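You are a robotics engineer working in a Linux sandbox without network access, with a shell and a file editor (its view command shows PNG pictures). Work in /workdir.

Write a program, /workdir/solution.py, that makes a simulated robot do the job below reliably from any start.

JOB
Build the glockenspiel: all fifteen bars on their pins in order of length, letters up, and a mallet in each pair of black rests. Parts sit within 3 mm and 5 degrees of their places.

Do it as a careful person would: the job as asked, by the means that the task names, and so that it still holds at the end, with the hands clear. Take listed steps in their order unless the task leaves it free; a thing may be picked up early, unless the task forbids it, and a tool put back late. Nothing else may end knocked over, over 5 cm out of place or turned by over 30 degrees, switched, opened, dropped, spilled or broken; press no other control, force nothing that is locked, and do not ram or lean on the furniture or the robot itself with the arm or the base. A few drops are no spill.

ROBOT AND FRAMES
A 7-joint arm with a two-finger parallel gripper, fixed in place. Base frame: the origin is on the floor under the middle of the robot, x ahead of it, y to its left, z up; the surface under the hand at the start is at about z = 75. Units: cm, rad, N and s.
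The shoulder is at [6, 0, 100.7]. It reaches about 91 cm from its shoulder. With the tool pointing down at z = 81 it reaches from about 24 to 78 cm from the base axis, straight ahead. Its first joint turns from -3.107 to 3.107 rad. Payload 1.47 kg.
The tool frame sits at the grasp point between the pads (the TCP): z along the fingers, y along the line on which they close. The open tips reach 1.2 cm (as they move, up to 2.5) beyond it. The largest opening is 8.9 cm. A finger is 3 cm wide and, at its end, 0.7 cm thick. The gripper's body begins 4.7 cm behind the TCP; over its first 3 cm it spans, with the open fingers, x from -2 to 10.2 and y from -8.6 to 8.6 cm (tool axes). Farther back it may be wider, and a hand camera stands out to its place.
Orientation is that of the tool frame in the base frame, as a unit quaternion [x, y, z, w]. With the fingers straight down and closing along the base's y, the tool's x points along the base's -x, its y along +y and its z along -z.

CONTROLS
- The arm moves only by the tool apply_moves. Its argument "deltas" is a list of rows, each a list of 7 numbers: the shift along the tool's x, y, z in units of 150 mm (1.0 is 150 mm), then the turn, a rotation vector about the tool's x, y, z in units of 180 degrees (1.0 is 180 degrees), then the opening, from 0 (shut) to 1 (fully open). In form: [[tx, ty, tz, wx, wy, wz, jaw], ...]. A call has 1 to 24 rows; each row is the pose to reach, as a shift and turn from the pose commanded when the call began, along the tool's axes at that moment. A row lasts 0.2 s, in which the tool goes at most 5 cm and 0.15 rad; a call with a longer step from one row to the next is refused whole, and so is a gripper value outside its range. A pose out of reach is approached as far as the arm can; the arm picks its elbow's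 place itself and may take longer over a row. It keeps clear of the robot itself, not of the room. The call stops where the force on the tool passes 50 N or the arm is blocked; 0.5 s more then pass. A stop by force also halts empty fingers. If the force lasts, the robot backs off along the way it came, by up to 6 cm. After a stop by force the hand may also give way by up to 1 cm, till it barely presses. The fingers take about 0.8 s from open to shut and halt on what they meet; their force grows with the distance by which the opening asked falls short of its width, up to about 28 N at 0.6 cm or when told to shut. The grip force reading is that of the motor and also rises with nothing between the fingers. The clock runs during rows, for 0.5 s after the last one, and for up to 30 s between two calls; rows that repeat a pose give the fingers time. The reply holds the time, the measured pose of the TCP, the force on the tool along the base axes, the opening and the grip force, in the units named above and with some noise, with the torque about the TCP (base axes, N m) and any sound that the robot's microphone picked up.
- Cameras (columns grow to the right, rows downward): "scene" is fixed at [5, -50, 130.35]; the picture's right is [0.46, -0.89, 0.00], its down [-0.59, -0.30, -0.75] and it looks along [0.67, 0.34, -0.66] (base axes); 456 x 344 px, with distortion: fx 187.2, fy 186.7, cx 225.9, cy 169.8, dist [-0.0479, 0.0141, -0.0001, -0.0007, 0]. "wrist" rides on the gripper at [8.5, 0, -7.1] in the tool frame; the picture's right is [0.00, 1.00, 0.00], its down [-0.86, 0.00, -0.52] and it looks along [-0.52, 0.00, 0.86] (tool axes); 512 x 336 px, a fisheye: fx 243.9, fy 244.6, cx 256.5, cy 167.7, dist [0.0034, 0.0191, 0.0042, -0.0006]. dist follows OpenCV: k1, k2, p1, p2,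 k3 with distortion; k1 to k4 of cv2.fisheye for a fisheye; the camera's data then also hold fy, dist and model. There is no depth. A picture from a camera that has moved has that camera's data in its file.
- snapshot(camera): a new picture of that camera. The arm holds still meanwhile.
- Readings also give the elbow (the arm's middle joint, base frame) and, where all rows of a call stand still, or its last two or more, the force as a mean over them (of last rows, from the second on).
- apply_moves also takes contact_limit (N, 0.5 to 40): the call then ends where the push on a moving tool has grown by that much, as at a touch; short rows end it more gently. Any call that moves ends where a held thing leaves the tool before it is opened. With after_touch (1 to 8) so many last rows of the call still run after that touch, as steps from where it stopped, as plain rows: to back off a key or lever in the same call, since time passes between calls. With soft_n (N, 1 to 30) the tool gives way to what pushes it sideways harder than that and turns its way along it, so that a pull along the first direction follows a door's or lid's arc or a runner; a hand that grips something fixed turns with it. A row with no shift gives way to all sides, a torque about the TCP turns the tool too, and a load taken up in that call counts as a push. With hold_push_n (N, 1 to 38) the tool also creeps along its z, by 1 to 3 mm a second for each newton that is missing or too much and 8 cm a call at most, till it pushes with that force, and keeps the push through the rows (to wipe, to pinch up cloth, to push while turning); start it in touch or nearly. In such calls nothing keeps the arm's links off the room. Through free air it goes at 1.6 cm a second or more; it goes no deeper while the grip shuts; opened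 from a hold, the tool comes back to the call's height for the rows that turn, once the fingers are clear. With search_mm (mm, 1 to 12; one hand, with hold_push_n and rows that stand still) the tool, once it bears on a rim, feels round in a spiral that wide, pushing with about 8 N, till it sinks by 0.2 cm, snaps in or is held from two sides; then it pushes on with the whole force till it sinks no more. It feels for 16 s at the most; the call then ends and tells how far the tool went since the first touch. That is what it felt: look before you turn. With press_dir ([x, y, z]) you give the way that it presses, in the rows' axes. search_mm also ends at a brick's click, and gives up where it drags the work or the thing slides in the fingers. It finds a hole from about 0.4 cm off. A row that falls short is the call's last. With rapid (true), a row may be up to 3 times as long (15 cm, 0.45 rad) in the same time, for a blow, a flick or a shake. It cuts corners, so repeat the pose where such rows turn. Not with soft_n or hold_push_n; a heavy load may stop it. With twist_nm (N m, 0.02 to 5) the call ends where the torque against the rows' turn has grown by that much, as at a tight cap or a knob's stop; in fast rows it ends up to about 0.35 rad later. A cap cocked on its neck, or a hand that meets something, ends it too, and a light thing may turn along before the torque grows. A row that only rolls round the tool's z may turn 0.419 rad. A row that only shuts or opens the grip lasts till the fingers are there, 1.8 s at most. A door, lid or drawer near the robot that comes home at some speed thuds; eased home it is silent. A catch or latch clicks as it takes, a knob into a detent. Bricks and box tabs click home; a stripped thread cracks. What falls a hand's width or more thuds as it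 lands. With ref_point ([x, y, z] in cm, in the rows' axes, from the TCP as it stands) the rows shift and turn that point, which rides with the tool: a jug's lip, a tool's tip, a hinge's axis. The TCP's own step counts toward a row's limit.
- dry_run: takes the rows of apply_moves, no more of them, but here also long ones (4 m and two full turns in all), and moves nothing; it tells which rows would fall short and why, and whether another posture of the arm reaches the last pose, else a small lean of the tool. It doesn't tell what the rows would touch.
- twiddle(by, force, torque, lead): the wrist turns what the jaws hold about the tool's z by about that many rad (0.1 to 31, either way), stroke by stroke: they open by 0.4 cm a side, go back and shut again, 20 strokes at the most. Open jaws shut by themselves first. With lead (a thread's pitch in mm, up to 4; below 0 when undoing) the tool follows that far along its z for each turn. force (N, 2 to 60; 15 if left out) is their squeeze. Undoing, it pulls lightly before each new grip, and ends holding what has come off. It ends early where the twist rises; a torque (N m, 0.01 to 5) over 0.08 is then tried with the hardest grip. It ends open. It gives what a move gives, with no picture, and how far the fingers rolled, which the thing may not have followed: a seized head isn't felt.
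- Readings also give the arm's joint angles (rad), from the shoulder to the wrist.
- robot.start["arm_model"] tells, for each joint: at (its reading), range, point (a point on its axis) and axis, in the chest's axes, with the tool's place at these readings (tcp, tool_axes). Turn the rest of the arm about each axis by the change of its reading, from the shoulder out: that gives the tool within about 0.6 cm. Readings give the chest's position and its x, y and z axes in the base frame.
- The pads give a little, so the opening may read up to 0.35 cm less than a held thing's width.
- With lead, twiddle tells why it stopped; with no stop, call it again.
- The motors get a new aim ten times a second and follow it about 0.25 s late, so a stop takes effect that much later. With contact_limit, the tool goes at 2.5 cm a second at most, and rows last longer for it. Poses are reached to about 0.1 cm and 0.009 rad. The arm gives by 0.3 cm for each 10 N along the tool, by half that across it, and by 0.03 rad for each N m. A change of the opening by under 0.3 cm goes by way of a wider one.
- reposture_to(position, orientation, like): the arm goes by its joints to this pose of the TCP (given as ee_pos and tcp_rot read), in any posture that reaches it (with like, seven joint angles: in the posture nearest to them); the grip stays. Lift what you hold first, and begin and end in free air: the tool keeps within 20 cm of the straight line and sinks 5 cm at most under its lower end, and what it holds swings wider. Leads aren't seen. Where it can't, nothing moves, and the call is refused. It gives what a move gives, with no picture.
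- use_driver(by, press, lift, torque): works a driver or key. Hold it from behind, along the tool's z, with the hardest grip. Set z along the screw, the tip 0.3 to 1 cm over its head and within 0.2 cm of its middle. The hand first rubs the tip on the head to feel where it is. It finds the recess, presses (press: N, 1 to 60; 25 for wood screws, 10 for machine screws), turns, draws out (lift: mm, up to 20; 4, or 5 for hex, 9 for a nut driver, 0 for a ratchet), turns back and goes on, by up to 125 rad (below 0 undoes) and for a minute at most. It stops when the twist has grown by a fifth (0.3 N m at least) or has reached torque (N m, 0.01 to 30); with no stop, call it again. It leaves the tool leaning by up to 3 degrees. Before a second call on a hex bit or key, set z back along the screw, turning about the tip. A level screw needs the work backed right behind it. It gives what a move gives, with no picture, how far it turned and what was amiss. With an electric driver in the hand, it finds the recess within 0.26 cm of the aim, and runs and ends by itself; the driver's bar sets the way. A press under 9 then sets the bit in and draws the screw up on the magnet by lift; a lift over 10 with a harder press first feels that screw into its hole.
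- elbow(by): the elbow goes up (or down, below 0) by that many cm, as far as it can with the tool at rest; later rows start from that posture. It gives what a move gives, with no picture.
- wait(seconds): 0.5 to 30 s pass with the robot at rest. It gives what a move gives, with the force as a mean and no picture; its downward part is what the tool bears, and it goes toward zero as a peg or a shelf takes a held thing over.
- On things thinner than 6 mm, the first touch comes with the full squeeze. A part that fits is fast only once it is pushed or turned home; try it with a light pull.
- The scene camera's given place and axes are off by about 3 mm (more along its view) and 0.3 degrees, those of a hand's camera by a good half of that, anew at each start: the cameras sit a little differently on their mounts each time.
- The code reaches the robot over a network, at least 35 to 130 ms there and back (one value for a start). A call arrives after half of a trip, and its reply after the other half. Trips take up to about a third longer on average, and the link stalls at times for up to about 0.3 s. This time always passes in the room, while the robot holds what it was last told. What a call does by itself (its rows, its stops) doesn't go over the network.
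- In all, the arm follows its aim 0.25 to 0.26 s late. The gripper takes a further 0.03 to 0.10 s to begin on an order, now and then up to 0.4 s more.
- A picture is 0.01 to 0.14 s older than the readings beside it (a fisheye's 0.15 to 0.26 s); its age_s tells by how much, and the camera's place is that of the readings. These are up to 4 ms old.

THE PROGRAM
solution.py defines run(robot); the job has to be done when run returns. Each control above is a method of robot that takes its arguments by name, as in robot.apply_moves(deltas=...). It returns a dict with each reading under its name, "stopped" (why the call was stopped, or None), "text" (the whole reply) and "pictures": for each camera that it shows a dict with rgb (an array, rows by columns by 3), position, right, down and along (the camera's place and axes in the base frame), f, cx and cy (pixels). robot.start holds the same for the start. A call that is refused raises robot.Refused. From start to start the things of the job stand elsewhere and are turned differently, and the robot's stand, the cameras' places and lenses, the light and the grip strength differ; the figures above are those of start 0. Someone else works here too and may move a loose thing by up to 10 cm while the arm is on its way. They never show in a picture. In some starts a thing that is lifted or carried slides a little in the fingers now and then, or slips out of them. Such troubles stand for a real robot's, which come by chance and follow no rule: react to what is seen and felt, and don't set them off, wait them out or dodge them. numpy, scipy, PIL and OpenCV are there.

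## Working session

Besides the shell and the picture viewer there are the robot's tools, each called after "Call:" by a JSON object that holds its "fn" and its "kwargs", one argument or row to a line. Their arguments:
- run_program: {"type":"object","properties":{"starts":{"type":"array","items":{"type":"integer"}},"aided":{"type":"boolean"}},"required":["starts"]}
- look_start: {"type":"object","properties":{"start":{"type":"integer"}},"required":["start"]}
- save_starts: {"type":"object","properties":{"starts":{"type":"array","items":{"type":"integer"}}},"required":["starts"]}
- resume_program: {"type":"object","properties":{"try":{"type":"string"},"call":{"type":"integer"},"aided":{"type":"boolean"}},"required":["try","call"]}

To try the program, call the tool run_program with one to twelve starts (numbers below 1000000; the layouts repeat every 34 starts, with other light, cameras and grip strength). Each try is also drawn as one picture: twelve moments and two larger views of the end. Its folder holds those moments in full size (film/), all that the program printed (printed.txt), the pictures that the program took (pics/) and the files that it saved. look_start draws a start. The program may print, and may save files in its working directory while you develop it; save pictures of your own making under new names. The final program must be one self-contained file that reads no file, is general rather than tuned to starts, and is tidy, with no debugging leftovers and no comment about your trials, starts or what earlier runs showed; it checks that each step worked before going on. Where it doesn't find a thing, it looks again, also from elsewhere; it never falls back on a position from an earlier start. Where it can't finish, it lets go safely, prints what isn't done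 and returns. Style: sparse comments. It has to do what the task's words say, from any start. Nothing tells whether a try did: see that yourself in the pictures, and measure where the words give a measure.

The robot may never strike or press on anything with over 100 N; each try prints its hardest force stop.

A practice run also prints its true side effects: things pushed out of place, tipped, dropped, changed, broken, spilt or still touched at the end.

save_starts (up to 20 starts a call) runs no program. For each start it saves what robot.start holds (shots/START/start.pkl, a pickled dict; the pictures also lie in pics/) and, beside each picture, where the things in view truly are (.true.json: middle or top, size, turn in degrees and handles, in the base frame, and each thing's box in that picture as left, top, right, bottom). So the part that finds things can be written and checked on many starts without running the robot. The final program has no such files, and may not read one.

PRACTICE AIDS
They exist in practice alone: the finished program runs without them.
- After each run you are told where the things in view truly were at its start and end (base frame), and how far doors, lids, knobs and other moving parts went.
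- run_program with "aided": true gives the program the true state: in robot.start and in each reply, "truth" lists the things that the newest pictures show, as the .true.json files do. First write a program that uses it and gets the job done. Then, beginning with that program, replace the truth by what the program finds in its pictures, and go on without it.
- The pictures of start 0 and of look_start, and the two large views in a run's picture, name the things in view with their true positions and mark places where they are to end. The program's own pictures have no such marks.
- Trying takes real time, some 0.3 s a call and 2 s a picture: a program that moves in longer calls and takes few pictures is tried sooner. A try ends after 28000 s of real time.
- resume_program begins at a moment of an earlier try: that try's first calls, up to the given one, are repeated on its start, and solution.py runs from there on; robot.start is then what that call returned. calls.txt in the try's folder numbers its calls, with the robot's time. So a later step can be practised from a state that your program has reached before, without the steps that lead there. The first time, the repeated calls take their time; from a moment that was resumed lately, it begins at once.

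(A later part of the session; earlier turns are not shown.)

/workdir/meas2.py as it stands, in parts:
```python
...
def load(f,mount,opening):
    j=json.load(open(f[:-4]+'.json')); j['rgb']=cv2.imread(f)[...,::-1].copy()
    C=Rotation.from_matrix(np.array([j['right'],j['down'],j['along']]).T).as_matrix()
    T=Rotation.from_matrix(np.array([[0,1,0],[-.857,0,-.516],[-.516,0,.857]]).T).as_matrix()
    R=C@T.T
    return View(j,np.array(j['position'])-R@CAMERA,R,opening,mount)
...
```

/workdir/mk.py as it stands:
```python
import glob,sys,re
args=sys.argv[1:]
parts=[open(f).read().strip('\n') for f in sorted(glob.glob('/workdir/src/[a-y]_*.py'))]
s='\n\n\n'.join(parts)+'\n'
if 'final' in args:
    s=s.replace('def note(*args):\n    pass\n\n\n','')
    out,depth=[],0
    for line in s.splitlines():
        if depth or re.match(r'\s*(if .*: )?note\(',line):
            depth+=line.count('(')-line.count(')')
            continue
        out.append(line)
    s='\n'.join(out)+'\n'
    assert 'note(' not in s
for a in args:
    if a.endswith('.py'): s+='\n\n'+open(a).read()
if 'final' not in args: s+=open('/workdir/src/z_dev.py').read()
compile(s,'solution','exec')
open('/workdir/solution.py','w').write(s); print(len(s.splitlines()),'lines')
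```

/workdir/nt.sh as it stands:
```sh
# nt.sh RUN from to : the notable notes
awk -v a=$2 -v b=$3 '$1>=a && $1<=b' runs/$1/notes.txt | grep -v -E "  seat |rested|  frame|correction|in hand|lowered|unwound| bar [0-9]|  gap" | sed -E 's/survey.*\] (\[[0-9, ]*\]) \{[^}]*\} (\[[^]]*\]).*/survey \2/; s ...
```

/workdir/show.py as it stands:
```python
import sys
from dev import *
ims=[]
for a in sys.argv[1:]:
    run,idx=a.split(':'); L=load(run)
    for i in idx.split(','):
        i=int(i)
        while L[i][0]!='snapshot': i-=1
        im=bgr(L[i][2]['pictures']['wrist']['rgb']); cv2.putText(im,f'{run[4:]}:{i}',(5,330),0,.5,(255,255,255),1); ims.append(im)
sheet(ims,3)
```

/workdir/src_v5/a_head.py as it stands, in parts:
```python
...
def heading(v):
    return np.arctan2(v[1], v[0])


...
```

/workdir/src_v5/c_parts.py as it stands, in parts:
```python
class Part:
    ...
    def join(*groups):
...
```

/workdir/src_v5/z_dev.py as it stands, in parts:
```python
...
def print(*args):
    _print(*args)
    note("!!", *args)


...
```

Call:
{"fn": "run_program", "kwargs": {
  "starts": [0,1,2,4,5,6]
}}

```text
start 0: the program ran to its end; ended at 1240 s after 830 calls; force stops 0; side effects: none; picture: runs/036_start0/film.png
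truly, at the start (base frame, cm): glockenspiel frame middle [45.8, 18.0, 78.5], turned -90.0 degrees; chime bar middle [44.1, -7.0, 77.2], turned -93.0 degrees; chime bar middle [44.1, 53.2, 77.2], turned -88.0 degrees; chime bar middle [44.1, -22.3, 77.2], turned -90.0 degrees; chime bar middle [44.1, 43.0, 77.2], turned -92.0 degrees; chime bar middle [44.1, -12.1, 77.2], turned -87.0 degrees; chime bar middle [44.1, 58.3, 77.2], turned -89.0 degrees; chime bar middle [44.1, -17.2, 77.2], turned -91.0 degrees; chime bar middle [44.1, 48.1, 77.2], turned -93.0 degrees; chime bar middle [58.6, -17.2, 77.2], turned -88.0 degrees; chime bar middle [58.6, 58.3, 77.2], turned -90.0 degrees; chime bar middle [58.6, -12.1, 77.2], turned -92.0 degrees; chime bar middle [58.6, 43.0, 77.2], turned -87.0 degrees; chime bar middle [58.6, -22.3, 77.2], turned -89.0 degrees; chime bar middle [58.6, 53.2, 77.2], turned -91.0 degrees; chime bar middle [58.6, -7.0, 77.2], turned -93.0 degrees
truly, at the end (base frame, cm): glockenspiel frame middle [45.8, 18.0, 78.5], turned -90.0 degrees; chime bar middle [46.3, 35.1, 79.8], turned -90.0 degrees; chime bar middle [46.4, 32.8, 79.8], turned -90.0 degrees; chime bar middle [46.3, 30.2, 79.8], turned -90.0 degrees; chime bar middle [46.4, 27.8, 79.8], turned -90.0 degrees; chime bar middle [46.3, 25.3, 79.8], turned -90.0 degrees; chime bar middle [46.4, 22.9, 79.8], turned -90.0 degrees; chime bar middle [46.3, 20.4, 79.8], turned -90.0 degrees; chime bar middle [46.4, 18.1, 79.8], turned -90.0 degrees; chime bar middle [46.4, 15.6, 79.8], turned -90.0 degrees; chime bar middle [46.3, 13.1, 79.8], turned -90.0 degrees; chime bar middle [46.3, 10.6, 79.8], turned -90.0 degrees; chime bar middle [46.4, 8.2, 79.8], turned -90.0 degrees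; chime bar middle [46.4, 5.7, 79.8], turned -91.0 degrees; chime bar middle [46.4, 3.3, 79.8], turned -90.0 degrees; chime bar middle [46.4, 0.8, 79.8], turned -90.0 degrees
Setback: dropped
Setback: dropped
Setback: a bar cannot be gripped
Setback: dropped
Setback: a bar cannot be gripped
Setback: a bar cannot be gripped
Setback: a bar cannot be gripped
Setback: a bar cannot be gripped
Setback: a bar cannot be gripped
Setback: a bar cannot be gripped
Setback: dropped
Setback: dropped
Setback: a bar cannot be gripped
The glockenspiel is built.

start 1: the program ran to its end; ended at 786 s after 497 calls; force stops 0; side effects: none; picture: runs/036_start1/film.png
truly, at the start (base frame, cm): glockenspiel frame middle [41.8, 29.8, 78.5], turned -45.0 degrees; chime bar middle [58.2, 10.9, 77.2], turned -48.0 degrees; chime bar middle [15.7, 53.5, 77.2], turned -43.0 degrees; chime bar middle [69.0, 0.0, 77.2], turned -45.0 degrees; chime bar middle [22.9, 46.3, 77.2], turned -47.0 degrees; chime bar middle [61.8, 7.2, 77.2], turned -42.0 degrees; chime bar middle [12.1, 57.1, 77.2], turned -44.0 degrees; chime bar middle [65.4, 3.6, 77.2], turned -46.0 degrees; chime bar middle [19.3, 49.9, 77.2], turned -48.0 degrees; chime bar middle [75.7, 13.9, 77.2], turned -43.0 degrees; chime bar middle [22.4, 67.3, 77.2], turned -45.0 degrees; chime bar middle [72.1, 17.5, 77.2], turned -47.0 degrees; chime bar middle [33.2, 56.5, 77.2], turned -42.0 degrees; chime bar middle [79.3, 10.3, 77.2], turned -44.0 degrees; chime bar middle [26.0, 63.7, 77.2], turned -46.0 degrees; chime bar middle [68.5, 21.1, 77.2], turned -48.0 degrees
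truly, at the end (base frame, cm): glockenspiel frame middle [41.8, 29.8, 78.5], turned -45.0 degrees; chime bar middle [30.0, 42.2, 79.8], turned -45.0 degrees; chime bar middle [31.8, 40.5, 79.8], turned -46.0 degrees; chime bar middle [33.5, 38.8, 79.8], turned -45.0 degrees; chime bar middle [35.3, 37.1, 79.8], turned -44.0 degrees; chime bar middle [36.9, 35.4, 79.8], turned -45.0 degrees; chime bar middle [38.7, 33.6, 79.8], turned -45.0 degrees; chime bar middle [40.4, 31.9, 79.8], turned -45.0 degrees; chime bar middle [42.1, 30.2, 79.8], turned -45.0 degrees; chime bar middle [43.9, 28.4, 79.8], turned -45.0 degrees; chime bar middle [45.6, 26.7, 79.8], turned -45.0 degrees; chime bar middle [47.3, 24.9, 79.8], turned -44.0 degrees; chime bar middle [49.1, 23.2, 79.8], turned -45.0 degrees; chime bar middle [50.8, 21.5, 79.8], turned -45.0 degrees; chime bar middle [52.5, 19.7, 79.8], turned -46.0 degrees; chime bar middle [54.2, 18.0, 79.8], turned -45.0 degrees
Setback: dropped
Setback: dropped
Setback: dropped
Setback: dropped
Setback: dropped
The glockenspiel is built.

start 2: the program ran to its end; ended at 687 s after 435 calls; force stops 0; side effects: none; picture: runs/036_start2/film.png
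truly, at the start (base frame, cm): glockenspiel frame middle [35.8, 33.0, 78.5], turned -90.0 degrees; chime bar middle [34.1, 8.0, 77.2], turned -93.0 degrees; chime bar middle [34.1, 68.2, 77.2], turned -88.0 degrees; chime bar middle [34.1, -7.3, 77.2], turned -90.0 degrees; chime bar middle [34.1, 58.0, 77.2], turned -92.0 degrees; chime bar middle [34.1, 2.9, 77.2], turned -87.0 degrees; chime bar middle [34.1, 73.3, 77.2], turned -89.0 degrees; chime bar middle [34.1, -2.2, 77.2], turned -91.0 degrees; chime bar middle [34.1, 63.1, 77.2], turned -93.0 degrees; chime bar middle [48.6, -2.2, 77.2], turned -88.0 degrees; chime bar middle [48.6, 73.3, 77.2], turned -90.0 degrees; chime bar middle [48.6, 2.9, 77.2], turned -92.0 degrees; chime bar middle [48.6, 58.0, 77.2], turned -87.0 degrees; chime bar middle [48.6, -7.3, 77.2], turned -89.0 degrees; chime bar middle [48.6, 68.2, 77.2], turned -91.0 degrees; chime bar middle [48.6, 8.0, 77.2], turned -93.0 degrees
truly, at the end (base frame, cm): glockenspiel frame middle [35.8, 33.0, 78.5], turned -90.0 degrees; chime bar middle [36.3, 50.1, 79.8], turned -90.0 degrees; chime bar middle [36.3, 47.7, 79.8], turned -90.0 degrees; chime bar middle [36.4, 45.2, 79.8], turned -90.0 degrees; chime bar middle [36.3, 42.8, 79.8], turned -90.0 degrees; chime bar middle [36.3, 40.4, 79.8], turned -90.0 degrees; chime bar middle [36.3, 37.9, 79.8], turned -90.0 degrees; chime bar middle [36.4, 35.5, 79.8], turned -90.0 degrees; chime bar middle [36.3, 33.0, 79.8], turned -90.0 degrees; chime bar middle [36.4, 30.6, 79.8], turned -90.0 degrees; chime bar middle [36.3, 28.1, 79.8], turned -89.0 degrees; chime bar middle [36.3, 25.6, 79.8], turned -90.0 degrees; chime bar middle [36.3, 23.2, 79.8], turned -90.0 degrees; chime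 bar middle [36.4, 20.8, 79.8], turned -90.0 degrees; chime bar middle [36.3, 18.3, 79.8], turned -90.0 degrees; chime bar middle [36.4, 15.8, 79.8], turned -90.0 degrees
Setback: dropped
Setback: dropped
Setback: dropped
Setback: dropped
Setback: dropped
The glockenspiel is built.

start 4: the program ran to its end; ended at 994 s after 657 calls; force stops 0; side effects: none; picture: runs/036_start4/film.png
truly, at the start (base frame, cm): glockenspiel frame middle [35.8, 18.0, 78.5], turned -90.0 degrees; chime bar middle [34.1, -7.0, 77.2], turned -93.0 degrees; chime bar middle [34.1, 53.2, 77.2], turned -88.0 degrees; chime bar middle [34.1, -22.3, 77.2], turned -90.0 degrees; chime bar middle [34.1, 43.0, 77.2], turned -92.0 degrees; chime bar middle [34.1, -12.1, 77.2], turned -87.0 degrees; chime bar middle [34.1, 58.3, 77.2], turned -89.0 degrees; chime bar middle [34.1, -17.2, 77.2], turned -91.0 degrees; chime bar middle [34.1, 48.1, 77.2], turned -93.0 degrees; chime bar middle [48.6, -17.2, 77.2], turned -88.0 degrees; chime bar middle [48.6, 58.3, 77.2], turned -90.0 degrees; chime bar middle [48.6, -12.1, 77.2], turned -92.0 degrees; chime bar middle [48.6, 43.0, 77.2], turned -87.0 degrees; chime bar middle [48.6, -22.3, 77.2], turned -89.0 degrees; chime bar middle [48.6, 53.2, 77.2], turned -91.0 degrees; chime bar middle [48.6, -7.0, 77.2], turned -93.0 degrees
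truly, at the end (base frame, cm): glockenspiel frame middle [35.8, 18.1, 78.5], turned -90.0 degrees; chime bar middle [36.4, 35.2, 79.8], turned -90.0 degrees; chime bar middle [36.4, 32.7, 79.8], turned -90.0 degrees; chime bar middle [36.4, 30.3, 79.8], turned -90.0 degrees; chime bar middle [36.4, 28.0, 79.8], turned -90.0 degrees; chime bar middle [36.4, 25.5, 79.8], turned -90.0 degrees; chime bar middle [36.3, 23.0, 79.8], turned -90.0 degrees; chime bar middle [36.4, 20.5, 79.8], turned -90.0 degrees; chime bar middle [36.3, 18.1, 79.8], turned -90.0 degrees; chime bar middle [36.3, 15.6, 79.8], turned -90.0 degrees; chime bar middle [36.4, 13.2, 79.8], turned -90.0 degrees; chime bar middle [36.4, 10.8, 79.8], turned -90.0 degrees; chime bar middle [36.4, 8.2, 79.8], turned -90.0 degrees; chime bar middle [36.3, 5.8, 79.8], turned -90.0 degrees; chime bar middle [36.3, 3.4, 79.8], turned -90.0 degrees; chime bar middle [48.7, -7.0, 77.2], turned 86.0 degrees
Setback: dropped
Setback: dropped
Setback: dropped
Setback: a bar cannot be gripped
Setback: a bar cannot be gripped
Setback: a bar cannot be gripped
Setback: a bar cannot be gripped
Setback: a bar cannot be gripped
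Setback: a bar cannot be gripped
Setback: a bar cannot be gripped
Setback: dropped
Setback: the grip missed
Setback: a bar cannot be gripped
Not in place: the 8.0 cm bar C, a mallet, a mallet

start 5: the program ran to its end; ended at 1997 s after 1327 calls; force stops 0; side effects: none; picture: runs/036_start5/film.png
truly, at the start (base frame, cm): glockenspiel frame middle [35.8, 23.0, 78.5], turned -90.0 degrees; chime bar middle [34.1, -2.0, 77.2], turned -93.0 degrees; chime bar middle [34.1, 58.2, 77.2], turned -88.0 degrees; chime bar middle [34.1, -17.3, 77.2], turned -90.0 degrees; chime bar middle [34.1, 48.0, 77.2], turned -92.0 degrees; chime bar middle [34.1, -7.1, 77.2], turned -87.0 degrees; chime bar middle [34.1, 63.3, 77.2], turned -89.0 degrees; chime bar middle [34.1, -12.2, 77.2], turned -91.0 degrees; chime bar middle [34.1, 53.1, 77.2], turned -93.0 degrees; chime bar middle [48.6, -12.2, 77.2], turned -88.0 degrees; chime bar middle [48.6, 63.3, 77.2], turned -90.0 degrees; chime bar middle [48.6, -7.1, 77.2], turned -92.0 degrees; chime bar middle [48.6, 48.0, 77.2], turned -87.0 degrees; chime bar middle [48.6, -17.3, 77.2], turned -89.0 degrees; chime bar middle [48.6, 58.2, 77.2], turned -91.0 degrees; chime bar middle [48.6, -2.0, 77.2], turned -93.0 degrees
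truly, at the end (base frame, cm): glockenspiel frame middle [35.8, 23.0, 78.5], turned -90.0 degrees; chime bar middle [36.3, 40.1, 79.8], turned -90.0 degrees; chime bar middle [36.4, 37.6, 79.8], turned -90.0 degrees; chime bar middle [36.4, 35.2, 79.8], turned -90.0 degrees; chime bar middle [36.3, 32.8, 79.8], turned -90.0 degrees; chime bar middle [36.4, 30.3, 79.8], turned -90.0 degrees; chime bar middle [36.4, 27.8, 79.8], turned -90.0 degrees; chime bar middle [36.4, 25.4, 79.8], turned -90.0 degrees; chime bar middle [36.4, 23.0, 79.8], turned -90.0 degrees; chime bar middle [36.3, 20.6, 79.8], turned -91.0 degrees; chime bar middle [36.4, 18.0, 79.8], turned -90.0 degrees; chime bar middle [36.4, 15.7, 79.8], turned -90.0 degrees; chime bar middle [36.4, 13.2, 79.8], turned -89.0 degrees; chime bar middle [36.3, 10.7, 79.8], turned -90.0 degrees; chime bar middle [36.4, 8.3, 79.8], turned -90.0 degrees; chime bar middle [36.4, 5.8, 79.8], turned -90.0 degrees
Setback: dropped
Setback: dropped
Setback: dropped
Setback: a bar is not where it was
Setback: stopped in row 7: the held thing left the tool; the commanded pose is now the measured one
Setback: a bar cannot be gripped
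Setback: a bar cannot be gripped
Setback: a bar cannot be gripped
Setback: a bar cannot be gripped
Setback: a bar cannot be gripped
Setback: a bar cannot be gripped
Setback: dropped
Setback: the grip missed
Setback: dropped
Setback: a bar cannot be gripped
Setback: a bar cannot be gripped
Setback: a bar cannot be gripped
Setback: a bar cannot be gripped
Setback: a bar cannot be gripped
Setback: a bar cannot be gripped
Setback: a bar cannot be gripped
Setback: a bar cannot be gripped
Setback: a bar cannot be gripped
Setback: a bar cannot be gripped
The glockenspiel is built.

start 6: the program ran to its end; ended at 936 s after 568 calls; force stops 0; side effects: none; picture: runs/036_start6/film.png
truly, at the start (base frame, cm): glockenspiel frame middle [35.8, 28.0, 78.5], turned -90.0 degrees; chime bar middle [34.1, 3.0, 77.2], turned -93.0 degrees; chime bar middle [34.1, 63.2, 77.2], turned -88.0 degrees; chime bar middle [34.1, -12.3, 77.2], turned -90.0 degrees; chime bar middle [34.1, 53.0, 77.2], turned -92.0 degrees; chime bar middle [34.1, -2.1, 77.2], turned -87.0 degrees; chime bar middle [34.1, 68.3, 77.2], turned -89.0 degrees; chime bar middle [34.1, -7.2, 77.2], turned -91.0 degrees; chime bar middle [34.1, 58.1, 77.2], turned -93.0 degrees; chime bar middle [48.6, -7.2, 77.2], turned -88.0 degrees; chime bar middle [48.6, 68.3, 77.2], turned -90.0 degrees; chime bar middle [48.6, -2.1, 77.2], turned -92.0 degrees; chime bar middle [48.6, 53.0, 77.2], turned -87.0 degrees; chime bar middle [48.6, -12.3, 77.2], turned -89.0 degrees; chime bar middle [48.6, 63.2, 77.2], turned -91.0 degrees; chime bar middle [48.6, 3.0, 77.2], turned -93.0 degrees
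truly, at the end (base frame, cm): glockenspiel frame middle [35.8, 28.0, 78.5], turned -90.0 degrees; chime bar middle [36.3, 45.1, 79.8], turned -90.0 degrees; chime bar middle [36.3, 42.7, 79.8], turned -90.0 degrees; chime bar middle [36.3, 40.2, 79.8], turned -90.0 degrees; chime bar middle [36.3, 37.7, 79.8], turned -90.0 degrees; chime bar middle [36.4, 35.4, 79.8], turned -90.0 degrees; chime bar middle [36.4, 32.8, 79.8], turned -90.0 degrees; chime bar middle [36.4, 30.4, 79.8], turned -90.0 degrees; chime bar middle [36.3, 28.0, 79.8], turned -90.0 degrees; chime bar middle [36.3, 25.5, 79.8], turned -90.0 degrees; chime bar middle [36.4, 23.1, 79.8], turned -90.0 degrees; chime bar middle [36.4, 20.6, 79.8], turned -92.0 degrees; chime bar middle [36.4, 18.2, 79.8], turned -90.0 degrees; chime bar middle [36.4, 15.8, 79.8], turned -90.0 degrees; chime bar middle [36.4, 13.2, 79.8], turned -90.0 degrees; chime bar middle [36.4, 10.8, 79.8], turned -90.0 degrees
Setback: dropped
Setback: dropped
Setback: dropped
Setback: dropped
Setback: dropped
The glockenspiel is built.
```

```bash
cd /workdir && cat > ev.sh <<'EOF'
./nt.sh $1 ${2:-0} ${3:-9999} 120 | grep -E "!!|separ|survey|strays|behind|shoved|laid|lifted|touched|stood|nudged" | sed -E 's/ !!//; s/Setback: //; s/ stopped in row.*/ STOP/; s/touched \[[^ ]* +[^ ]+ +([^] ]+) *\].*/t\1/; s/touched \[ +[^ ]+ +[^ ]+ +([^] ]+) *\].*/t\1/; s/([0-9]\.[0-9]{2})[0-9]+/\1/g; s/survey \[([^]]{30})[^]]*\]/survey [\1..]/' | tr '\n' ';' | sed -E 's/; *[0-9]+ t([0-9-])/ t\1/g'; echo
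EOF
chmod +x ev.sh; for s in 4 0; do echo == $s; ./ev.sh 036_start$s; done
```

```text
== 4
 30 survey [-0. 3.01 13.91 10.95 4.01 7.02..]; 36 DROP 0.00 5 16 [-0.82 5.48 9.75]; 37 dropped; 55 strays [(([ -1.52, -10.33, 5.68]), 16.0, ([0., 0., 1.]))]; 55 survey [ 3.03 13.82 11.02 3.99 7.01 9...]; 62 lifted True [0.4, -0.2, 0.0]; 64 laid [-0.06 0. 1.32] 0.48; 85 survey [ 3.01 0.04 11.01 14. 6.77 4.02..]; 124 DROP 14.00 4 9 [ 0.1 -17.12 9.41]; 125 dropped; 143 survey [14.04 7.02 4.01 9.93 1.1 6.05 ..] t0.23; 155 lifted True [-0.7, 0.4, -0.5]; 157 laid [-0. 0.04 0.03] 2.00; 201 DROP 1.00 4 11 [ 0.01 14.67 9.3 ]; 202 dropped; 220 survey [ 1.06 13.87 6.03 12.98 7.94 5...] t2.88 t2.87 t2.5; 245 a bar cannot be gripped; 263 strays [(([ 12.23, -24.94, 1.69]), 8.02, ([0. , 0.02, 1. ])), (([ 12.24, -24.97, 1.46]), 8.20; 263 survey [ 6.18 13.03 7.93 5. 2.12 9.12 ..]; 268 lifted True [0.1, -0.2, 0.9]; 270 laid [ 0.03 -0.01 0.08] 1.98; 288 survey [ 6.02 12.85 7.99 5.06 1.99 8.9..] t2.98 t2.95 t2.66; 378 a bar cannot be gripped; 396 survey [13.86] t2.86 t2.92 t2.45; 408 a bar cannot be gripped; 428 strays [(([ 12.23, -24.99, 1.71]), 8.20, ([ 0., -0., 1.])), (([ 12.27, -24.98, 1.71]), 8.03; 428 survey []; 433 lifted True [-0.1, -0.5, -0.2]; 435 laid [-0.03 0.03 -0.01] 2.01; 451 survey [13.99] t2.99 t2.96 t2.45; 463 a bar cannot be gripped; 481 survey [13.92] t2.99 t2.96 t2.47; 493 a bar cannot be gripped; 511 strays [(([ 12.24, -24.94, 1.71]), 8.20, ([0., 0., 1.])), (([ 12.26, -24.94, 1.7 ]), 8.02,; 511 survey []; 516 lifted True [-0.1, -0.5, -1.5]; 518 laid [ 0.06 -0.01 0.03] 1.97; 536 survey [13.87] t2.91 t2.9 t2.64; 548 a bar cannot be gripped; 566 survey [13.98] t2.9 t2.97 t2.65; 578 a bar cannot be gripped; 596 strays [(([ 12.31, -25.02, 1.71]), 8.20, ([ 0., -0., 1.])), (([ 12.34,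 -25.05, 1.7 ]), 8.02; 596 survey [] t0.18; 605 DROP m0 7 11 [ -7.58 -10.93 9.56]; 606 dropped; 624 strays [(([-2.73, 0.24, 5.04]), 13.4, ([0.81, 0. , 0.59])), (([ 12.33, -25.03, 1.6 ]), 8.20, ([ 0., -0; 624 survey []; 628 the grip missed; 644 strays [(([-1.95, -9.78, 4.3 ]), 11.0, ([0., 0., 1.])), (([ 12.35, -25.08, 1.71]), 8.20, ([0., 0., 1.]; 644 survey [] t0.77 t0.76 t0.77 t0.76 t0.76; 655 a bar cannot be gripped; 657 Not in place: the 8.0 cm bar C, a mallet, a mallet;
== 0
 30 survey [ 0.03 3.06 13.99 11.03 4.04 7...]; 69 DROP 11.00 11 15 [ 0.06 -9.83 9.39]; 70 dropped; 88 strays [(([ 1.03, -7.27, 5.85]), 9.4, ([0., 0., 1.])), (([ 1.07, -7.28, 5.95]), 9.16, ([-0.01, -0.01, 1.; 88 survey [ 4.03 6.98 10.02 6.08 0.97 8. ..]; 93 lifted True [-0.3, 0.2, -0.2]; 95 laid [0.06 0.06 0.08] 1.98; 111 survey [11. 4.05 7.07 9.88 6.14 1.1 8...]; 150 DROP 10.00 7 12 [ 0.02 -7.32 9.29]; 151 dropped; 169 strays [(([ 7.89, -11.46, 2.91]), 9.84, ([-0.51, -0.02, 0.86]))]; 169 survey [ 6.14 1.05 13.08 8.01 2.09 4.9..]; 174 lifted True [1.4, 0.1, 0.2]; 176 laid [ 0.08 -0.05 0.25] 2.00; 195 survey [ 9.81 6.08 1.05 7.99 12.92 2.1..] t2.96 t2.94 t2.97; 208 a bar cannot be gripped; 226 strays [(([ 12.37, -30.18, 1.6 ]), 10.0, ([0., 0., 1.])), (([ 12.35, -30.14, 1.7 ]), 9.76, ([0.01, 0.0; 226 survey [ 6.02 1.08 13.17 8.08 2.33 4.9..]; 231 lifted True [0.7, -0.4, -0.3]; 233 laid [ 0.02 -0. -0.03] 1.99; 249 survey [ 6.03 1.08 7.99 13.09 2.05 5.0..]; 322 DROP 12.00 4 13 [ 1.46 -15.69 9.68]; 323 dropped; 341 survey [12.03 9.16 10.01] t0.32 t2.93 t2.95 t2.98; 385 a bar cannot be gripped; 403 survey [10.01] t3.08 t3.08 t3.11; 415 a bar cannot be gripped; 433 strays [(([ 12.24, -30.19, 1.56]), 9.8, ([0., 0., 1.])), (([ 12.24, -30.09, 1.63]), 9.82, ([0.01, 0.03; 433 survey []; 438 lifted True [0.2, 0.8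, 0.0]; 440 laid [0.02 0.07 0.13] 1.99; 456 survey [10.08] t2.99 t3.03 t2.95; 468 a bar cannot be gripped; 486 survey [10.01] t2.97 t2.96 t2.96; 499 a bar cannot be gripped; 517 strays [(([ 12.3 , -30.01, 1.6 ]), 10.0, ([ 0., -0., 1.])), (([ 12.32, -30.02, 1.66]), 9.79, ([0.01, 0; 517 survey []; 522 lifted True [0.2, 0.2, -0.4]; 524 laid [-0.01 -0.02 -0.03] 2.01; 542 survey [9.73] t2.99 t2.99 t3.03; 555 a bar cannot be gripped; 573 survey [10.04] t3. t2.98 t2.99; 585 a bar cannot be gripped; 603 strays [(([ 12.2 , -30.09, 1.71]), 9.8, ([ 0., -0., 1.])), (([ 12.22, -30.1 , 1.67]), 9.78, ([0. , 0.0; 603 survey []; 611 DROP m0 1 11 [-0.7 -2.29 9.61]; 612 dropped; 630 strays [(([ 12.28, -30.2 , 1.58]), 10.0, ([0.03, 0. , 1. ])), (([ 12.26, -30.14, 1.62]), 9.81, ([0. , ; 630 survey []; 654 DROP m1 3 9 [ 7.6 -11.17 9.35]; 655 dropped; 673 strays [(([ 12.25, -30.07, 1.71]), 10.0, ([ 0., -0., 1.])), (([ 12.24, -30.1 , 1.67]), 9.77, ([0. , 0.; 673 survey []; 678 lifted True [0.0, -0.3, 0.3]; 680 laid [ 0.03 -0.01 0.02] 2.01; 696 survey [9.9] t3.1 t3.15 t3.05; 709 a bar cannot be gripped; 727 survey [10.08] t0.24; 739 stood [ 0.03 -0.02 0.14] STOP; 740 laid over [0.61 0.05 1.51] 1.99; 760 strays [(([ 12.73, -30.28, 1.58]), 10.0, ([-0.03, -0. , 1. ])), (([ 12.72, -30.21, 1.62]), 9.82, ([0.0; 760 survey []; 765 lifted True [0.3, 0.1, 0.5]; 767 laid [ 0.01 0.01 -0.01] 2.01; 783 survey [10.]; 830 survey []; 830 The glockenspiel is built.;
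```

```bash
cd /workdir && python - <<'EOF'
import pickle,numpy as np
for s,rng in ((0,range(202,209)),(0,range(734,738)),(4,range(239,246))):
    L=pickle.load(open(f'runs/036_start{s}/log.pkl','rb'))
    for k in rng:
        n,kw,r=L[k]
        if n=='apply_moves': print(s,k,len(kw['deltas']),r['ee_pos'],r['force'],r['joint angles'],str(r['stopped'])[:50], '|', r['text'][-160:].replace('\n',' ') if k in(204,241) else '')
EOF
awk '$1>=196 && $1<=208' runs/036_start0/notes.txt | grep -v -E "seat|rested" | cut -c1-170; python show.py 036_start0:201,199
```

```text
0 203 3 [63.48, -12.28, 85.38] [-0.7, -0.4, -0.5] [-0.447, 0.972, 0.522, 0.965, -0.424, 1.702, 0.035] None | 
0 204 11 [63.52, -12.27, 81.87] [-0.5, 0.1, 0.4] [-0.469, 1.004, 0.539, 1.023, -0.454, 1.623, 0.054] stopped in row 2: the force on the tool changed by |  0.0, 1.0]] stopped in row 2: the force on the tool changed by as much as was asked; the commanded pose now lies on the row's line, as far along as the tool got
0 205 2 [62.39, -12.25, 85.45] [0.1, -0.8, -0.4] [-0.49, 0.918, 0.548, 1.072, -0.426, 1.66, 0.051] None | 
0 206 11 [62.48, -12.32, 81.85] [1.1, -0.8, 1.3] [-0.494, 0.949, 0.531, 1.122, -0.433, 1.576, 0.058] stopped in row 2: the force on the tool changed by | 
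0 207 2 [61.55, -12.32, 85.51] [0.0, 0.0, 0.6] [-0.508, 0.874, 0.536, 1.145, -0.407, 1.628, 0.049] None | 
0 208 11 [61.51, -12.37, 81.88] [-0.1, -0.8, 0.6] [-0.508, 0.908, 0.518, 1.192, -0.415, 1.548, 0.056] stopped in row 2: the force on the tool changed by | 
0 734 3 [63.38, -12.23, 85.53] [0.2, -0.2, -1.1] [-0.215, 0.901, 0.052, 0.997, -0.091, 1.642, -0.124] None | 
0 735 11 [63.47, -12.26, 79.09] [0.8, 1.0, 0.9] [-0.211, 0.963, 0.047, 1.07, -0.096, 1.503, -0.119] stopped in row 11: the force on the tool changed b | 
0 736 1 [63.37, -12.3, 79.22] [0.2, 1.2, 0.0] [-0.213, 0.958, 0.047, 1.077, -0.096, 1.503, -0.119] None | 
0 737 1 [63.39, -12.28, 79.23] [0.5, 0.5, 0.3] [-0.211, 0.958, 0.047, 1.077, -0.098, 1.503, -0.12] None | 
4 240 3 [52.45, -6.95, 85.51] [0.7, -0.1, -1.0] [-0.394, 0.457, 0.305, 1.754, -0.152, 1.354, 0.028] None | 
4 241 11 [52.39, -7.05, 81.86] [-1.0, 0.2, 0.6] [-0.387, 0.508, 0.291, 1.791, -0.168, 1.264, 0.035] stopped in row 2: the force on the tool changed by |  0.0, 1.0]] stopped in row 2: the force on the tool changed by as much as was asked; the commanded pose now lies on the row's line, as far along as the tool got
4 242 2 [51.29, -6.89, 85.43] [0.3, -0.8, -0.5] [-0.396, 0.419, 0.298, 1.813, -0.141, 1.328, 0.019] None | 
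4 243 11 [51.35, -7.03, 81.85] [-0.4, -0.1, 1.8] [-0.387, 0.475, 0.283, 1.843, -0.159, 1.243, 0.028] stopped in row 2: the force on the tool changed by | 
4 244 2 [50.41, -7.0, 85.33] [0.1, 0.6, -0.7] [-0.396, 0.393, 0.288, 1.854, -0.134, 1.312, 0.01] None | 
4 245 11 [50.54, -6.85, 81.48] [-0.2, 0.2, -0.1] [-0.382, 0.457, 0.276, 1.88, -0.152, 1.222, 0.026] stopped in row 2: the force on the tool changed by | 
 198   inspect [ 58.67 -12.18  77.39] [ 0.04  0.01 -0.05] 9.94 [1. 1. 1. 1.]
 198   read 10 [-0.22  0.27] 0.06
 200   inspect [ 58.75 -12.18  77.5 ] [-0.04  0.01  0.06] 10.11 [1. 1. 1. 1.]
 200   read 10 [-0.26  0.13] 0.23
 202   inspect [ 58.77 -12.17  77.54] [-0.06 -0.01  0.09] 10.15 [1. 1. 1. 1.]
 202   read 10 [0.39 0.45] 0.04
 204   touched [0.04 0.09 2.96] [-0.5, 0.1, 0.4]
 206   touched [ 0.1  -0.01  2.94] [1.1, -0.8, 1.3]
 208   touched [ 0.03 -0.09  2.97] [-0.1, -0.8, 0.6]
 208 !! Setback: a bar cannot be gripped
```

```bash
cd /workdir && python show.py 036_start0:198,202 036_start4:235 && python - <<'EOF'
import cv2
a=cv2.imread('/workdir/v/o.png'); print(a.shape)
EOF
```

```text
(336, 1536, 3)
```

View /workdir/v/o.png

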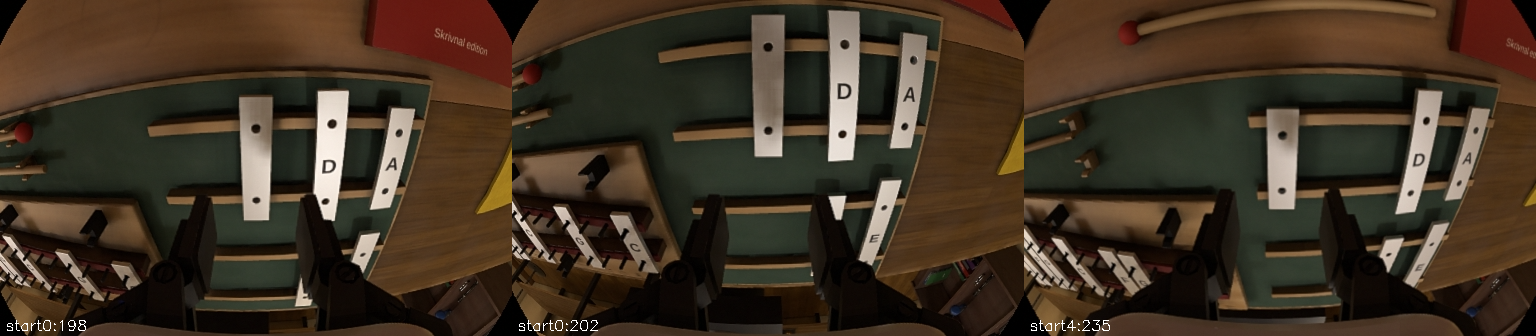

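```bash
cd /workdir && grep " survey " runs/036_start4/notes.txt | sed -E 's/^ *([0-9]+) .*\] \[\(array/\1 /; s/array//g; s/ +/ /g' | cut -c1-150 | head -6; awk '$1>=143 && $1<=160' runs/036_start4/notes.txt | grep -v -E "seat|rested" | cut -c1-140
cat > solution.py <<'EOF'
import numpy as np
from scipy.spatial.transform import Rotation
def run(robot):
    r = robot.start
    R = Rotation.from_quat(r["tcp_rot"]).as_matrix()
    for k in range(13):
        d = np.array([0, 0, -2.0 if k == 0 else -0.35]) @ R / 15
        r = robot.apply_moves(deltas=[list(d) + [0, 0, 0, 0.356]] * 4)
        print(r["ee_pos"], r["force"], r["torque"], r["elbow"], r["stopped"])
        if np.linalg.norm(r["force"]) > 8:
            break
    robot.snapshot(camera="scene")
    robot.snapshot(camera="wrist")
EOF
```

```text
30 ([50.6 , 32.97, 76.73]), ([14.24, 14.9 , 0.94])), (([58.78, 3.19, 76.14]), ([ 22.43, -14.88, 0.35]))]
55 ([50.61, 32.96, 76.78]), ([14.25, 14.89, 0.98])), (([58.78, 3.22, 76.16]), ([ 22.44, -14.85, 0.36]))]
85 ([50.61, 32.95, 76.79]), ([14.22, 14.8 , 0.99])), (([58.76, 3.15, 75.97]), ([ 22.39, -15. , 0.18]))]
143 ([50.61, 32.96, 76.75]), ([14.23, 14.82, 0.95])), (([58.78, 3.18, 76.14]), ([ 22.41, -14.95, 0.35])), (([61.92, 57.83, 75.78]), ([25.52, 39.7 , -0
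220 ([50.6 , 33. , 76.74]), ([14.23, 14.82, 0.95])), (([58.8 , 3.22, 76.12]), ([ 22.44, -14.95, 0.32]))]
263 ([50.61, 32.94, 76.76]), ([14.22, 14.8 , 0.96])), (([58.78, 3.18, 76.13]), ([ 22.4 , -14.96, 0.34]))]
 143 survey [36.38 18.15 75.79] [0.93 1.  ] [0, 3, 11] {} [14.04  7.02  4.01  9.93  1.1   6.05 12.98  7.95  5.13  1.99  9.04 11.99] [(array(
 145   inspect [41.14 -4.51 76.29] [ 0.03  0.02 -0.04] 14.13 [1. 1. 1. 1.]
 145   read 14 [0.04 0.23] 0.03
 147   inspect [41.2  -4.54 76.38] [-0.04  0.02  0.06] 14.24 [1. 1. 1. 1.]
 147   read 14 [-0.15  0.1 ] 0.21
 149   inspect [41.16 -4.53 76.33] [-0.    0.03  0.  ] 14.12 [1. 1. 1. 1.]
 149   read 14 [-0.15  0.1 ] 0.21
 152   touched [ 0.05 -0.03  0.23] [0.3, 0.2, 0.1]
 154   gripped 2.00 [0.04 0.03 0.29]
 155   lifted True [-0.7, 0.4, -0.5]
 157   laid [-0.    0.04  0.03] 2.00
```

Call:
{"fn": "resume_program", "kwargs": {
  "try": "036_start0",
  "call": 180
}}

```text
start 0: the program ran to its end; ended at 300 s after 15 calls; force stops 0; side effects: none; picture: runs/037_start0/film.png
truly, at the start (base frame, cm): glockenspiel frame middle [45.8, 18.0, 78.5], turned -90.0 degrees; chime bar middle [44.1, -7.0, 77.2], turned -93.0 degrees; chime bar middle [44.1, 53.2, 77.2], turned -88.0 degrees; chime bar middle [44.1, -22.3, 77.2], turned -90.0 degrees; chime bar middle [44.1, 43.0, 77.2], turned -92.0 degrees; chime bar middle [44.1, -12.1, 77.2], turned -87.0 degrees; chime bar middle [44.1, 58.3, 77.2], turned -89.0 degrees; chime bar middle [44.1, -17.2, 77.2], turned -91.0 degrees; chime bar middle [44.1, 48.1, 77.2], turned -93.0 degrees; chime bar middle [58.6, -17.2, 77.2], turned -88.0 degrees; chime bar middle [58.6, 58.3, 77.2], turned -90.0 degrees; chime bar middle [58.6, -12.1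, 77.2], turned -92.0 degrees; chime bar middle [58.6, 43.0, 77.2], turned -87.0 degrees; chime bar middle [58.6, -22.3, 77.2], turned -89.0 degrees; chime bar middle [58.6, 53.2, 77.2], turned -91.0 degrees; chime bar middle [58.6, -7.0, 77.2], turned -93.0 degrees
truly, at the end (base frame, cm): glockenspiel frame middle [45.8, 18.0, 78.5], turned -90.0 degrees; chime bar middle [46.3, 35.1, 79.8], turned -90.0 degrees; chime bar middle [44.1, 53.2, 77.2], turned -88.0 degrees; chime bar middle [44.1, -22.3, 77.2], turned -90.0 degrees; chime bar middle [46.4, 27.8, 79.8], turned -90.0 degrees; chime bar middle [46.3, 25.3, 79.8], turned -90.0 degrees; chime bar middle [44.1, 58.3, 77.2], turned -89.0 degrees; chime bar middle [44.1, -17.2, 77.2], turned -91.0 degrees; chime bar middle [46.4, 18.0, 79.8], turned -90.0 degrees; chime bar middle [58.6, -17.2, 77.2], turned -88.0 degrees; chime bar middle [58.6, 58.3, 77.2], turned -90.0 degrees; chime bar middle [58.7, -12.2, 77.2], turned 88.0 degrees; chime bar middle [46.4, 8.2, 79.8], turned -90.0 degrees; chime bar middle [58.6, -22.3, 77.2], turned -89.0 degrees; chime bar middle [58.6, 53.2, 77.2], turned -91.0 degrees; chime bar middle [46.4, 0.8, 79.8], turned -90.0 degrees
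[46.81, -9.65, 100.74] [-0.1, -0.5, 0.4] [-0.02, 0.02, 0.03] [-3.48, 1.5, 128.97] None
[46.89, -9.58, 100.41] [-0.3, 0.4, 0.4] [0.01, -0.01, 0.03] [-2.94, 1.87, 128.96] None
[46.9, -9.61, 100.0] [-0.5, -1.0, -0.1] [0.01, 0.02, 0.0] [-2.82, 1.65, 129.06] None
[46.9, -9.61, 99.64] [-0.3, 0.7, -0.6] [-0.04, 0.0, -0.02] [-2.9, 1.59, 128.97] None
[46.91, -9.62, 99.37] [-0.4, -0.5, -0.1] [0.01, 0.01, 0.01] [-2.64, 1.52, 129.12] None
[46.93, -9.63, 98.99] [-0.8, -1.0, 0.6] [0.0, 0.02, 0.01] [-2.29, 1.48, 129.3] None
[46.9, -9.61, 98.68] [-0.1, -0.5, -0.1] [-0.01, 0.01, 0.02] [-2.49, 1.5, 129.09] None
[46.89, -9.64, 98.3] [0.7, -1.1, -0.3] [-0.02, -0.02, 0.0] [-2.05, 1.56, 129.48] None
[46.92, -9.63, 97.99] [0.0, -0.4, -1.0] [-0.03, 0.01, -0.04] [-2.18, 1.47, 129.42] None
[46.92, -9.62, 97.56] [0.8, 0.7, 0.3] [-0.01, 0.04, 0.0] [-2.15, 1.22, 129.16] None
[46.92, -9.64, 97.28] [-0.5, 0.6, -0.4] [-0.01, 0.03, 0.0] [-1.76, 1.13, 129.56] None
[46.89, -9.62, 96.91] [0.4, 1.0, -0.8] [0.0, 0.0, 0.02] [-1.74, 1.39, 129.3] None
[46.9, -9.64, 96.58] [0.0, -0.2, -0.1] [0.02, 0.0, 0.01] [-1.67, 1.08, 129.53] None
```

```bash
cd /workdir && for r in runs/0*_start4; do echo -n "$r "; grep " survey " $r/notes.txt 2>/dev/null | head -1 | sed -E 's/^ *([0-9]+) .*\] \[\(array/\1 /; s/array//g; s/ +/ /g' | cut -c1-120; echo; done | grep -v '^$'; python show.py 036_start4:0,4,6,8,10,12
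```

```text
runs/008_start4 
runs/009_start4 
runs/011_start4 29 ([50.54, 32.92, 76.68]), ([14.25, 14.88, 0.89])), (([58.71, 3.14, 76.08]), ([ 22.43, -14.9 , 0.29]))]
runs/015_start4 30 ([50.58, 32.94, 76.74]), ([14.24, 14.89, 0.94])), (([58.74, 3.18, 76.14]), ([ 22.41, -14.87, 0.34]))]
runs/017_start4 30 ([50.61, 32.95, 76.74]), ([14.25, 14.9 , 0.94])), (([58.77, 3.17, 76.12]), ([ 22.43, -14.88, 0.32])), (([61.87, 57.79
runs/020_start4 30 ([50.59, 32.95, 76.76]), ([14.24, 14.87, 0.94])), (([58.79, 3.21, 76.2 ]), ([ 22.43, -14.87, 0.39])), (([61.83, 57.56
runs/021_start4 30 ([50.53, 32.98, 76.79]), ([14.25, 14.91, 0.92])), (([58.71, 3.2 , 76.21]), ([ 22.39, -14.87, 0.33]))]
runs/027_start4 30 ([50.62, 32.95, 76.73]), ([14.26, 14.88, 0.95])), (([58.83, 3.17, 76.08]), ([ 22.48, -14.89, 0.3 ]))]
runs/030_start4 29 ([50.68, 32.93, 76.67]), ([14.23, 14.84, 1.02])), (([58.77, 3.17, 76.14]), ([ 22.42, -14.9 , 0.49]))]
runs/031_start4 29 ([50.6 , 32.96, 76.76]), ([14.24, 14.89, 1. ])), (([58.78, 3.16, 76.1 ]), ([ 22.46, -14.9 , 0.34]))]
runs/034_start4 30 ([50.56, 32.98, 76.78]), ([14.24, 14.91, 0.94])), (([58.74, 3.2 , 76.12]), ([ 22.42, -14.87, 0.27])), (([61.84, 57.82
runs/036_start4 30 ([50.6 , 32.97, 76.73]), ([14.24, 14.9 , 0.94])), (([58.78, 3.19, 76.14]), ([ 22.43, -14.88, 0.35]))]
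```

View /workdir/v/o.png

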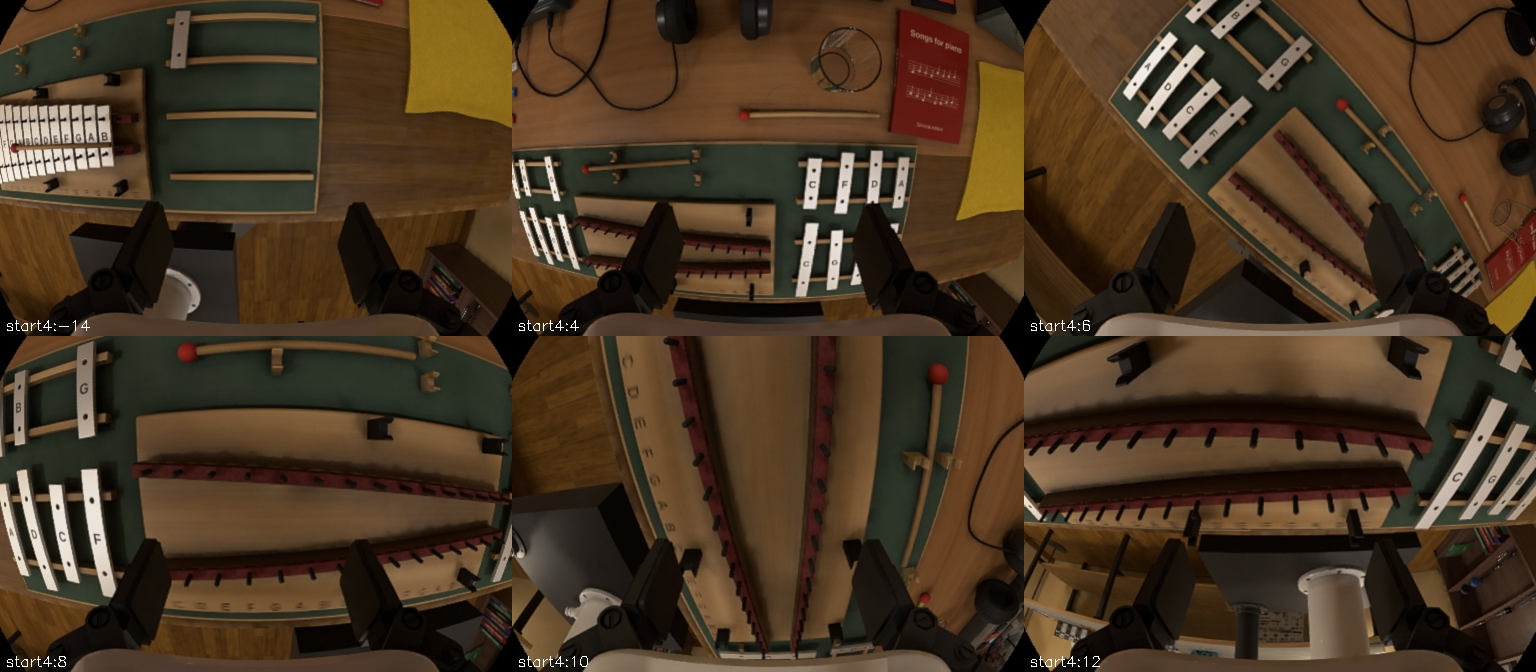

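Call:
{"fn": "resume_program", "kwargs": {
  "try": "036_start0",
  "call": 203
}}

```text
start 0: the program ran to its end; ended at 322 s after 11 calls; force stops 0; side effects: glass is still touched; picture: runs/038_start0/film.png
truly, at the start (base frame, cm): glockenspiel frame middle [45.8, 18.0, 78.5], turned -90.0 degrees; chime bar middle [44.1, -7.0, 77.2], turned -93.0 degrees; chime bar middle [44.1, 53.2, 77.2], turned -88.0 degrees; chime bar middle [44.1, -22.3, 77.2], turned -90.0 degrees; chime bar middle [44.1, 43.0, 77.2], turned -92.0 degrees; chime bar middle [44.1, -12.1, 77.2], turned -87.0 degrees; chime bar middle [44.1, 58.3, 77.2], turned -89.0 degrees; chime bar middle [44.1, -17.2, 77.2], turned -91.0 degrees; chime bar middle [44.1, 48.1, 77.2], turned -93.0 degrees; chime bar middle [58.6, -17.2, 77.2], turned -88.0 degrees; chime bar middle [58.6, 58.3, 77.2], turned -90.0 degrees; chime bar middle [58.6, -12.1, 77.2], turned -92.0 degrees; chime bar middle [58.6, 43.0, 77.2], turned -87.0 degrees; chime bar middle [58.6, -22.3, 77.2], turned -89.0 degrees; chime bar middle [58.6, 53.2, 77.2], turned -91.0 degrees; chime bar middle [58.6, -7.0, 77.2], turned -93.0 degrees
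truly, at the end (base frame, cm): glockenspiel frame middle [45.8, 18.0, 78.5], turned -90.0 degrees; chime bar middle [46.3, 35.1, 79.8], turned -90.0 degrees; chime bar middle [44.1, 53.2, 77.2], turned -88.0 degrees; chime bar middle [44.1, -22.3, 77.2], turned -90.0 degrees; chime bar middle [46.4, 27.8, 79.8], turned -90.0 degrees; chime bar middle [46.3, 25.3, 79.8], turned -90.0 degrees; chime bar middle [44.1, -17.2, 77.2], turned -91.0 degrees; chime bar middle [46.4, 18.0, 79.8], turned -90.0 degrees; chime bar middle [58.6, -17.2, 77.2], turned -88.0 degrees; chime bar middle [58.6, 58.3, 77.2], turned -90.0 degrees; chime bar middle [58.7, -12.2, 77.2], turned 88.0 degrees; chime bar middle [46.4, 8.2, 79.8], turned -90.0 degrees; chime bar middle [58.6, -22.3, 77.2], turned -89.0 degrees; chime bar middle [58.6, 53.2, 77.2], turned -91.0 degrees; chime bar middle [46.4, 0.8, 79.8], turned -90.0 degrees; mallet middle [59.3, 18.0, 77.4], turned 90.0 degrees
[63.48, -12.29, 83.47] [-0.1, -0.5, 0.4] [-0.02, 0.02, 0.03] [31.38, -9.68, 112.8] None
[63.51, -12.27, 83.13] [0.0, -0.3, 0.4] [-0.01, 0.01, -0.01] [31.46, -9.34, 113.17] None
[63.53, -12.37, 82.77] [-0.3, -0.5, -1.0] [0.0, 0.01, 0.02] [31.37, -9.42, 112.85] None
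[63.52, -12.36, 82.42] [-0.4, -0.3, 0.7] [-0.03, -0.04, 0.0] [31.47, -9.6, 112.79] None
[63.54, -12.36, 82.1] [0.4, -0.4, -0.5] [0.0, 0.01, 0.01] [31.5, -9.44, 112.62] None
[63.57, -12.35, 81.85] [0.5, 0.1, 1.3] [-0.01, -0.17, 0.04] [31.6, -9.38, 112.91] None
[63.72, -12.41, 81.66] [-0.5, -0.1, 4.3] [-0.06, -0.46, -0.01] [31.53, -9.79, 112.37] None
[63.76, -12.44, 81.52] [-2.0, 0.1, 7.4] [-0.08, -0.8, 0.03] [30.79, -9.9, 113.5] None
[63.82, -12.47, 81.38] [-2.4, 0.5, 8.8] [-0.08, -1.02, -0.01] [30.65, -10.37, 113.5] None
```

```bash
cd /workdir && python mk.py final >/dev/null && python - <<'EOF'
import pickle,glob,numpy as np,re
s=pickle.load(open('shots/0/start.pkl','rb'))
m=s['arm_model']
print([j['range'] for j in (m['joints'] if isinstance(m,dict) and 'joints' in m else m)] if True else m)
for d in sorted(glob.glob('runs/0[23]*_start*')):
    try: N=open(d+'/notes.txt').read().splitlines()
    except: continue
    I=[int(l.split()[0]) for l in N if ' stood ' in l]
    if not I: continue
    L=pickle.load(open(d+'/log.pkl','rb')); from solution import Rotation,heading
    out=[]
    for k in I:
        g=max(int(l.split()[0]) for l in N if 'gripped' in l and int(l.split()[0])<k)
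        f=lambda r:(tuple(int(v) for v in r['ee_pos'][:2]),int(np.degrees(heading(Rotation.from_quat(r['tcp_rot']).as_matrix()[:,0]))))
        out.append('%s%d>%s%d'%(*f(L[g][2]),*f(L[k][2])))
    print(d[5:],' '.join(out).replace(', ',','))
EOF
cat x4.py
```

```text
_fetch = Builder.fetch_bar
_flipped = set()


def _fetch_and_flip(self, bar):
    """Dev: turns some bars face down, so that the program has to turn them back."""
    n = int(round(bar.note))
    if n not in _flipped and len(_flipped) < 4:
        _flipped.add(n)
        p, R = bar_grasp(straightened(bar), np.sign(bar.R[:, 0] @ outbound(bar)))
        bar, up = self.inspect(straightened(bar), p + 5.5 * Z, R)
        self.homes.setdefault(bar.note, bar)
        note("!! FLIP", n)
        self.turn_over(bar)
        self.hand.look()
        raise Setback("flipped on purpose")
    if len(_flipped) >= 4:
        raise SystemExit
    return _fetch(self, bar)


Builder.fetch_bar = _fetch_and_flip
_run0 = run


def run(robot):
    with contextlib.suppress(SystemExit):
        _run0(robot)Traceback (most recent call last):
  File "<stdin>", line 4, in <module>
TypeError: string indices must be integers, not 'str'
```

```bash
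cd /workdir && python - <<'EOF'
import pickle,glob,numpy as np,re
s=pickle.load(open('shots/0/start.pkl','rb'))
print(re.findall(r"'range': [^\]]*\]",str(s['arm_model'])))
for d in sorted(glob.glob('runs/0[23]*_start*')):
    try: N=open(d+'/notes.txt').read().splitlines()
    except: continue
    I=[int(l.split()[0]) for l in N if ' stood ' in l]
    if not I: continue
    L=pickle.load(open(d+'/log.pkl','rb')); from solution import Rotation,heading
    out=[]
    for k in I:
        g=max(int(l.split()[0]) for l in N if 'gripped' in l and int(l.split()[0])<k)
        f=lambda r:(tuple(int(v) for v in r['ee_pos'][:2]),int(np.degrees(heading(Rotation.from_quat(r['tcp_rot']).as_matrix()[:,0]))))
        out.append('%s%d>%s%d'%(*f(L[g][2]),*f(L[k][2])))
    print(d[5:],' '.join(out).replace(', ',','))
EOF
```

```text
["'range': [[-3.05433, 3.05433]"]
021_start4 (39,47)-3>(35,48)-2
022_start0 (38,48)176>(45,48)-2
027_start0 (54,43)-176>(59,43)3 (50,-11)3>(41,-12)-176
027_start1 (53,4)-138>(60,13)41 (27,50)43>(25,48)43
027_start4 (39,49)-2>(35,48)-3
030_start4 (39,49)-2>(35,42)0
031_start4 (37,-8)0>(32,-7)179 (39,49)-2>(35,43)0
032_start61 (52,-12)1>(47,-12)-179
036_start0 (63,-12)-1>(59,-12)-2
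036_start1 (72,10)-132>(76,15)47
036_start5 (53,-7)-1>(47,-7)178
036_start6 (41,1)-3>(30,3)175 (39,-8)-1>(32,-7)178
```

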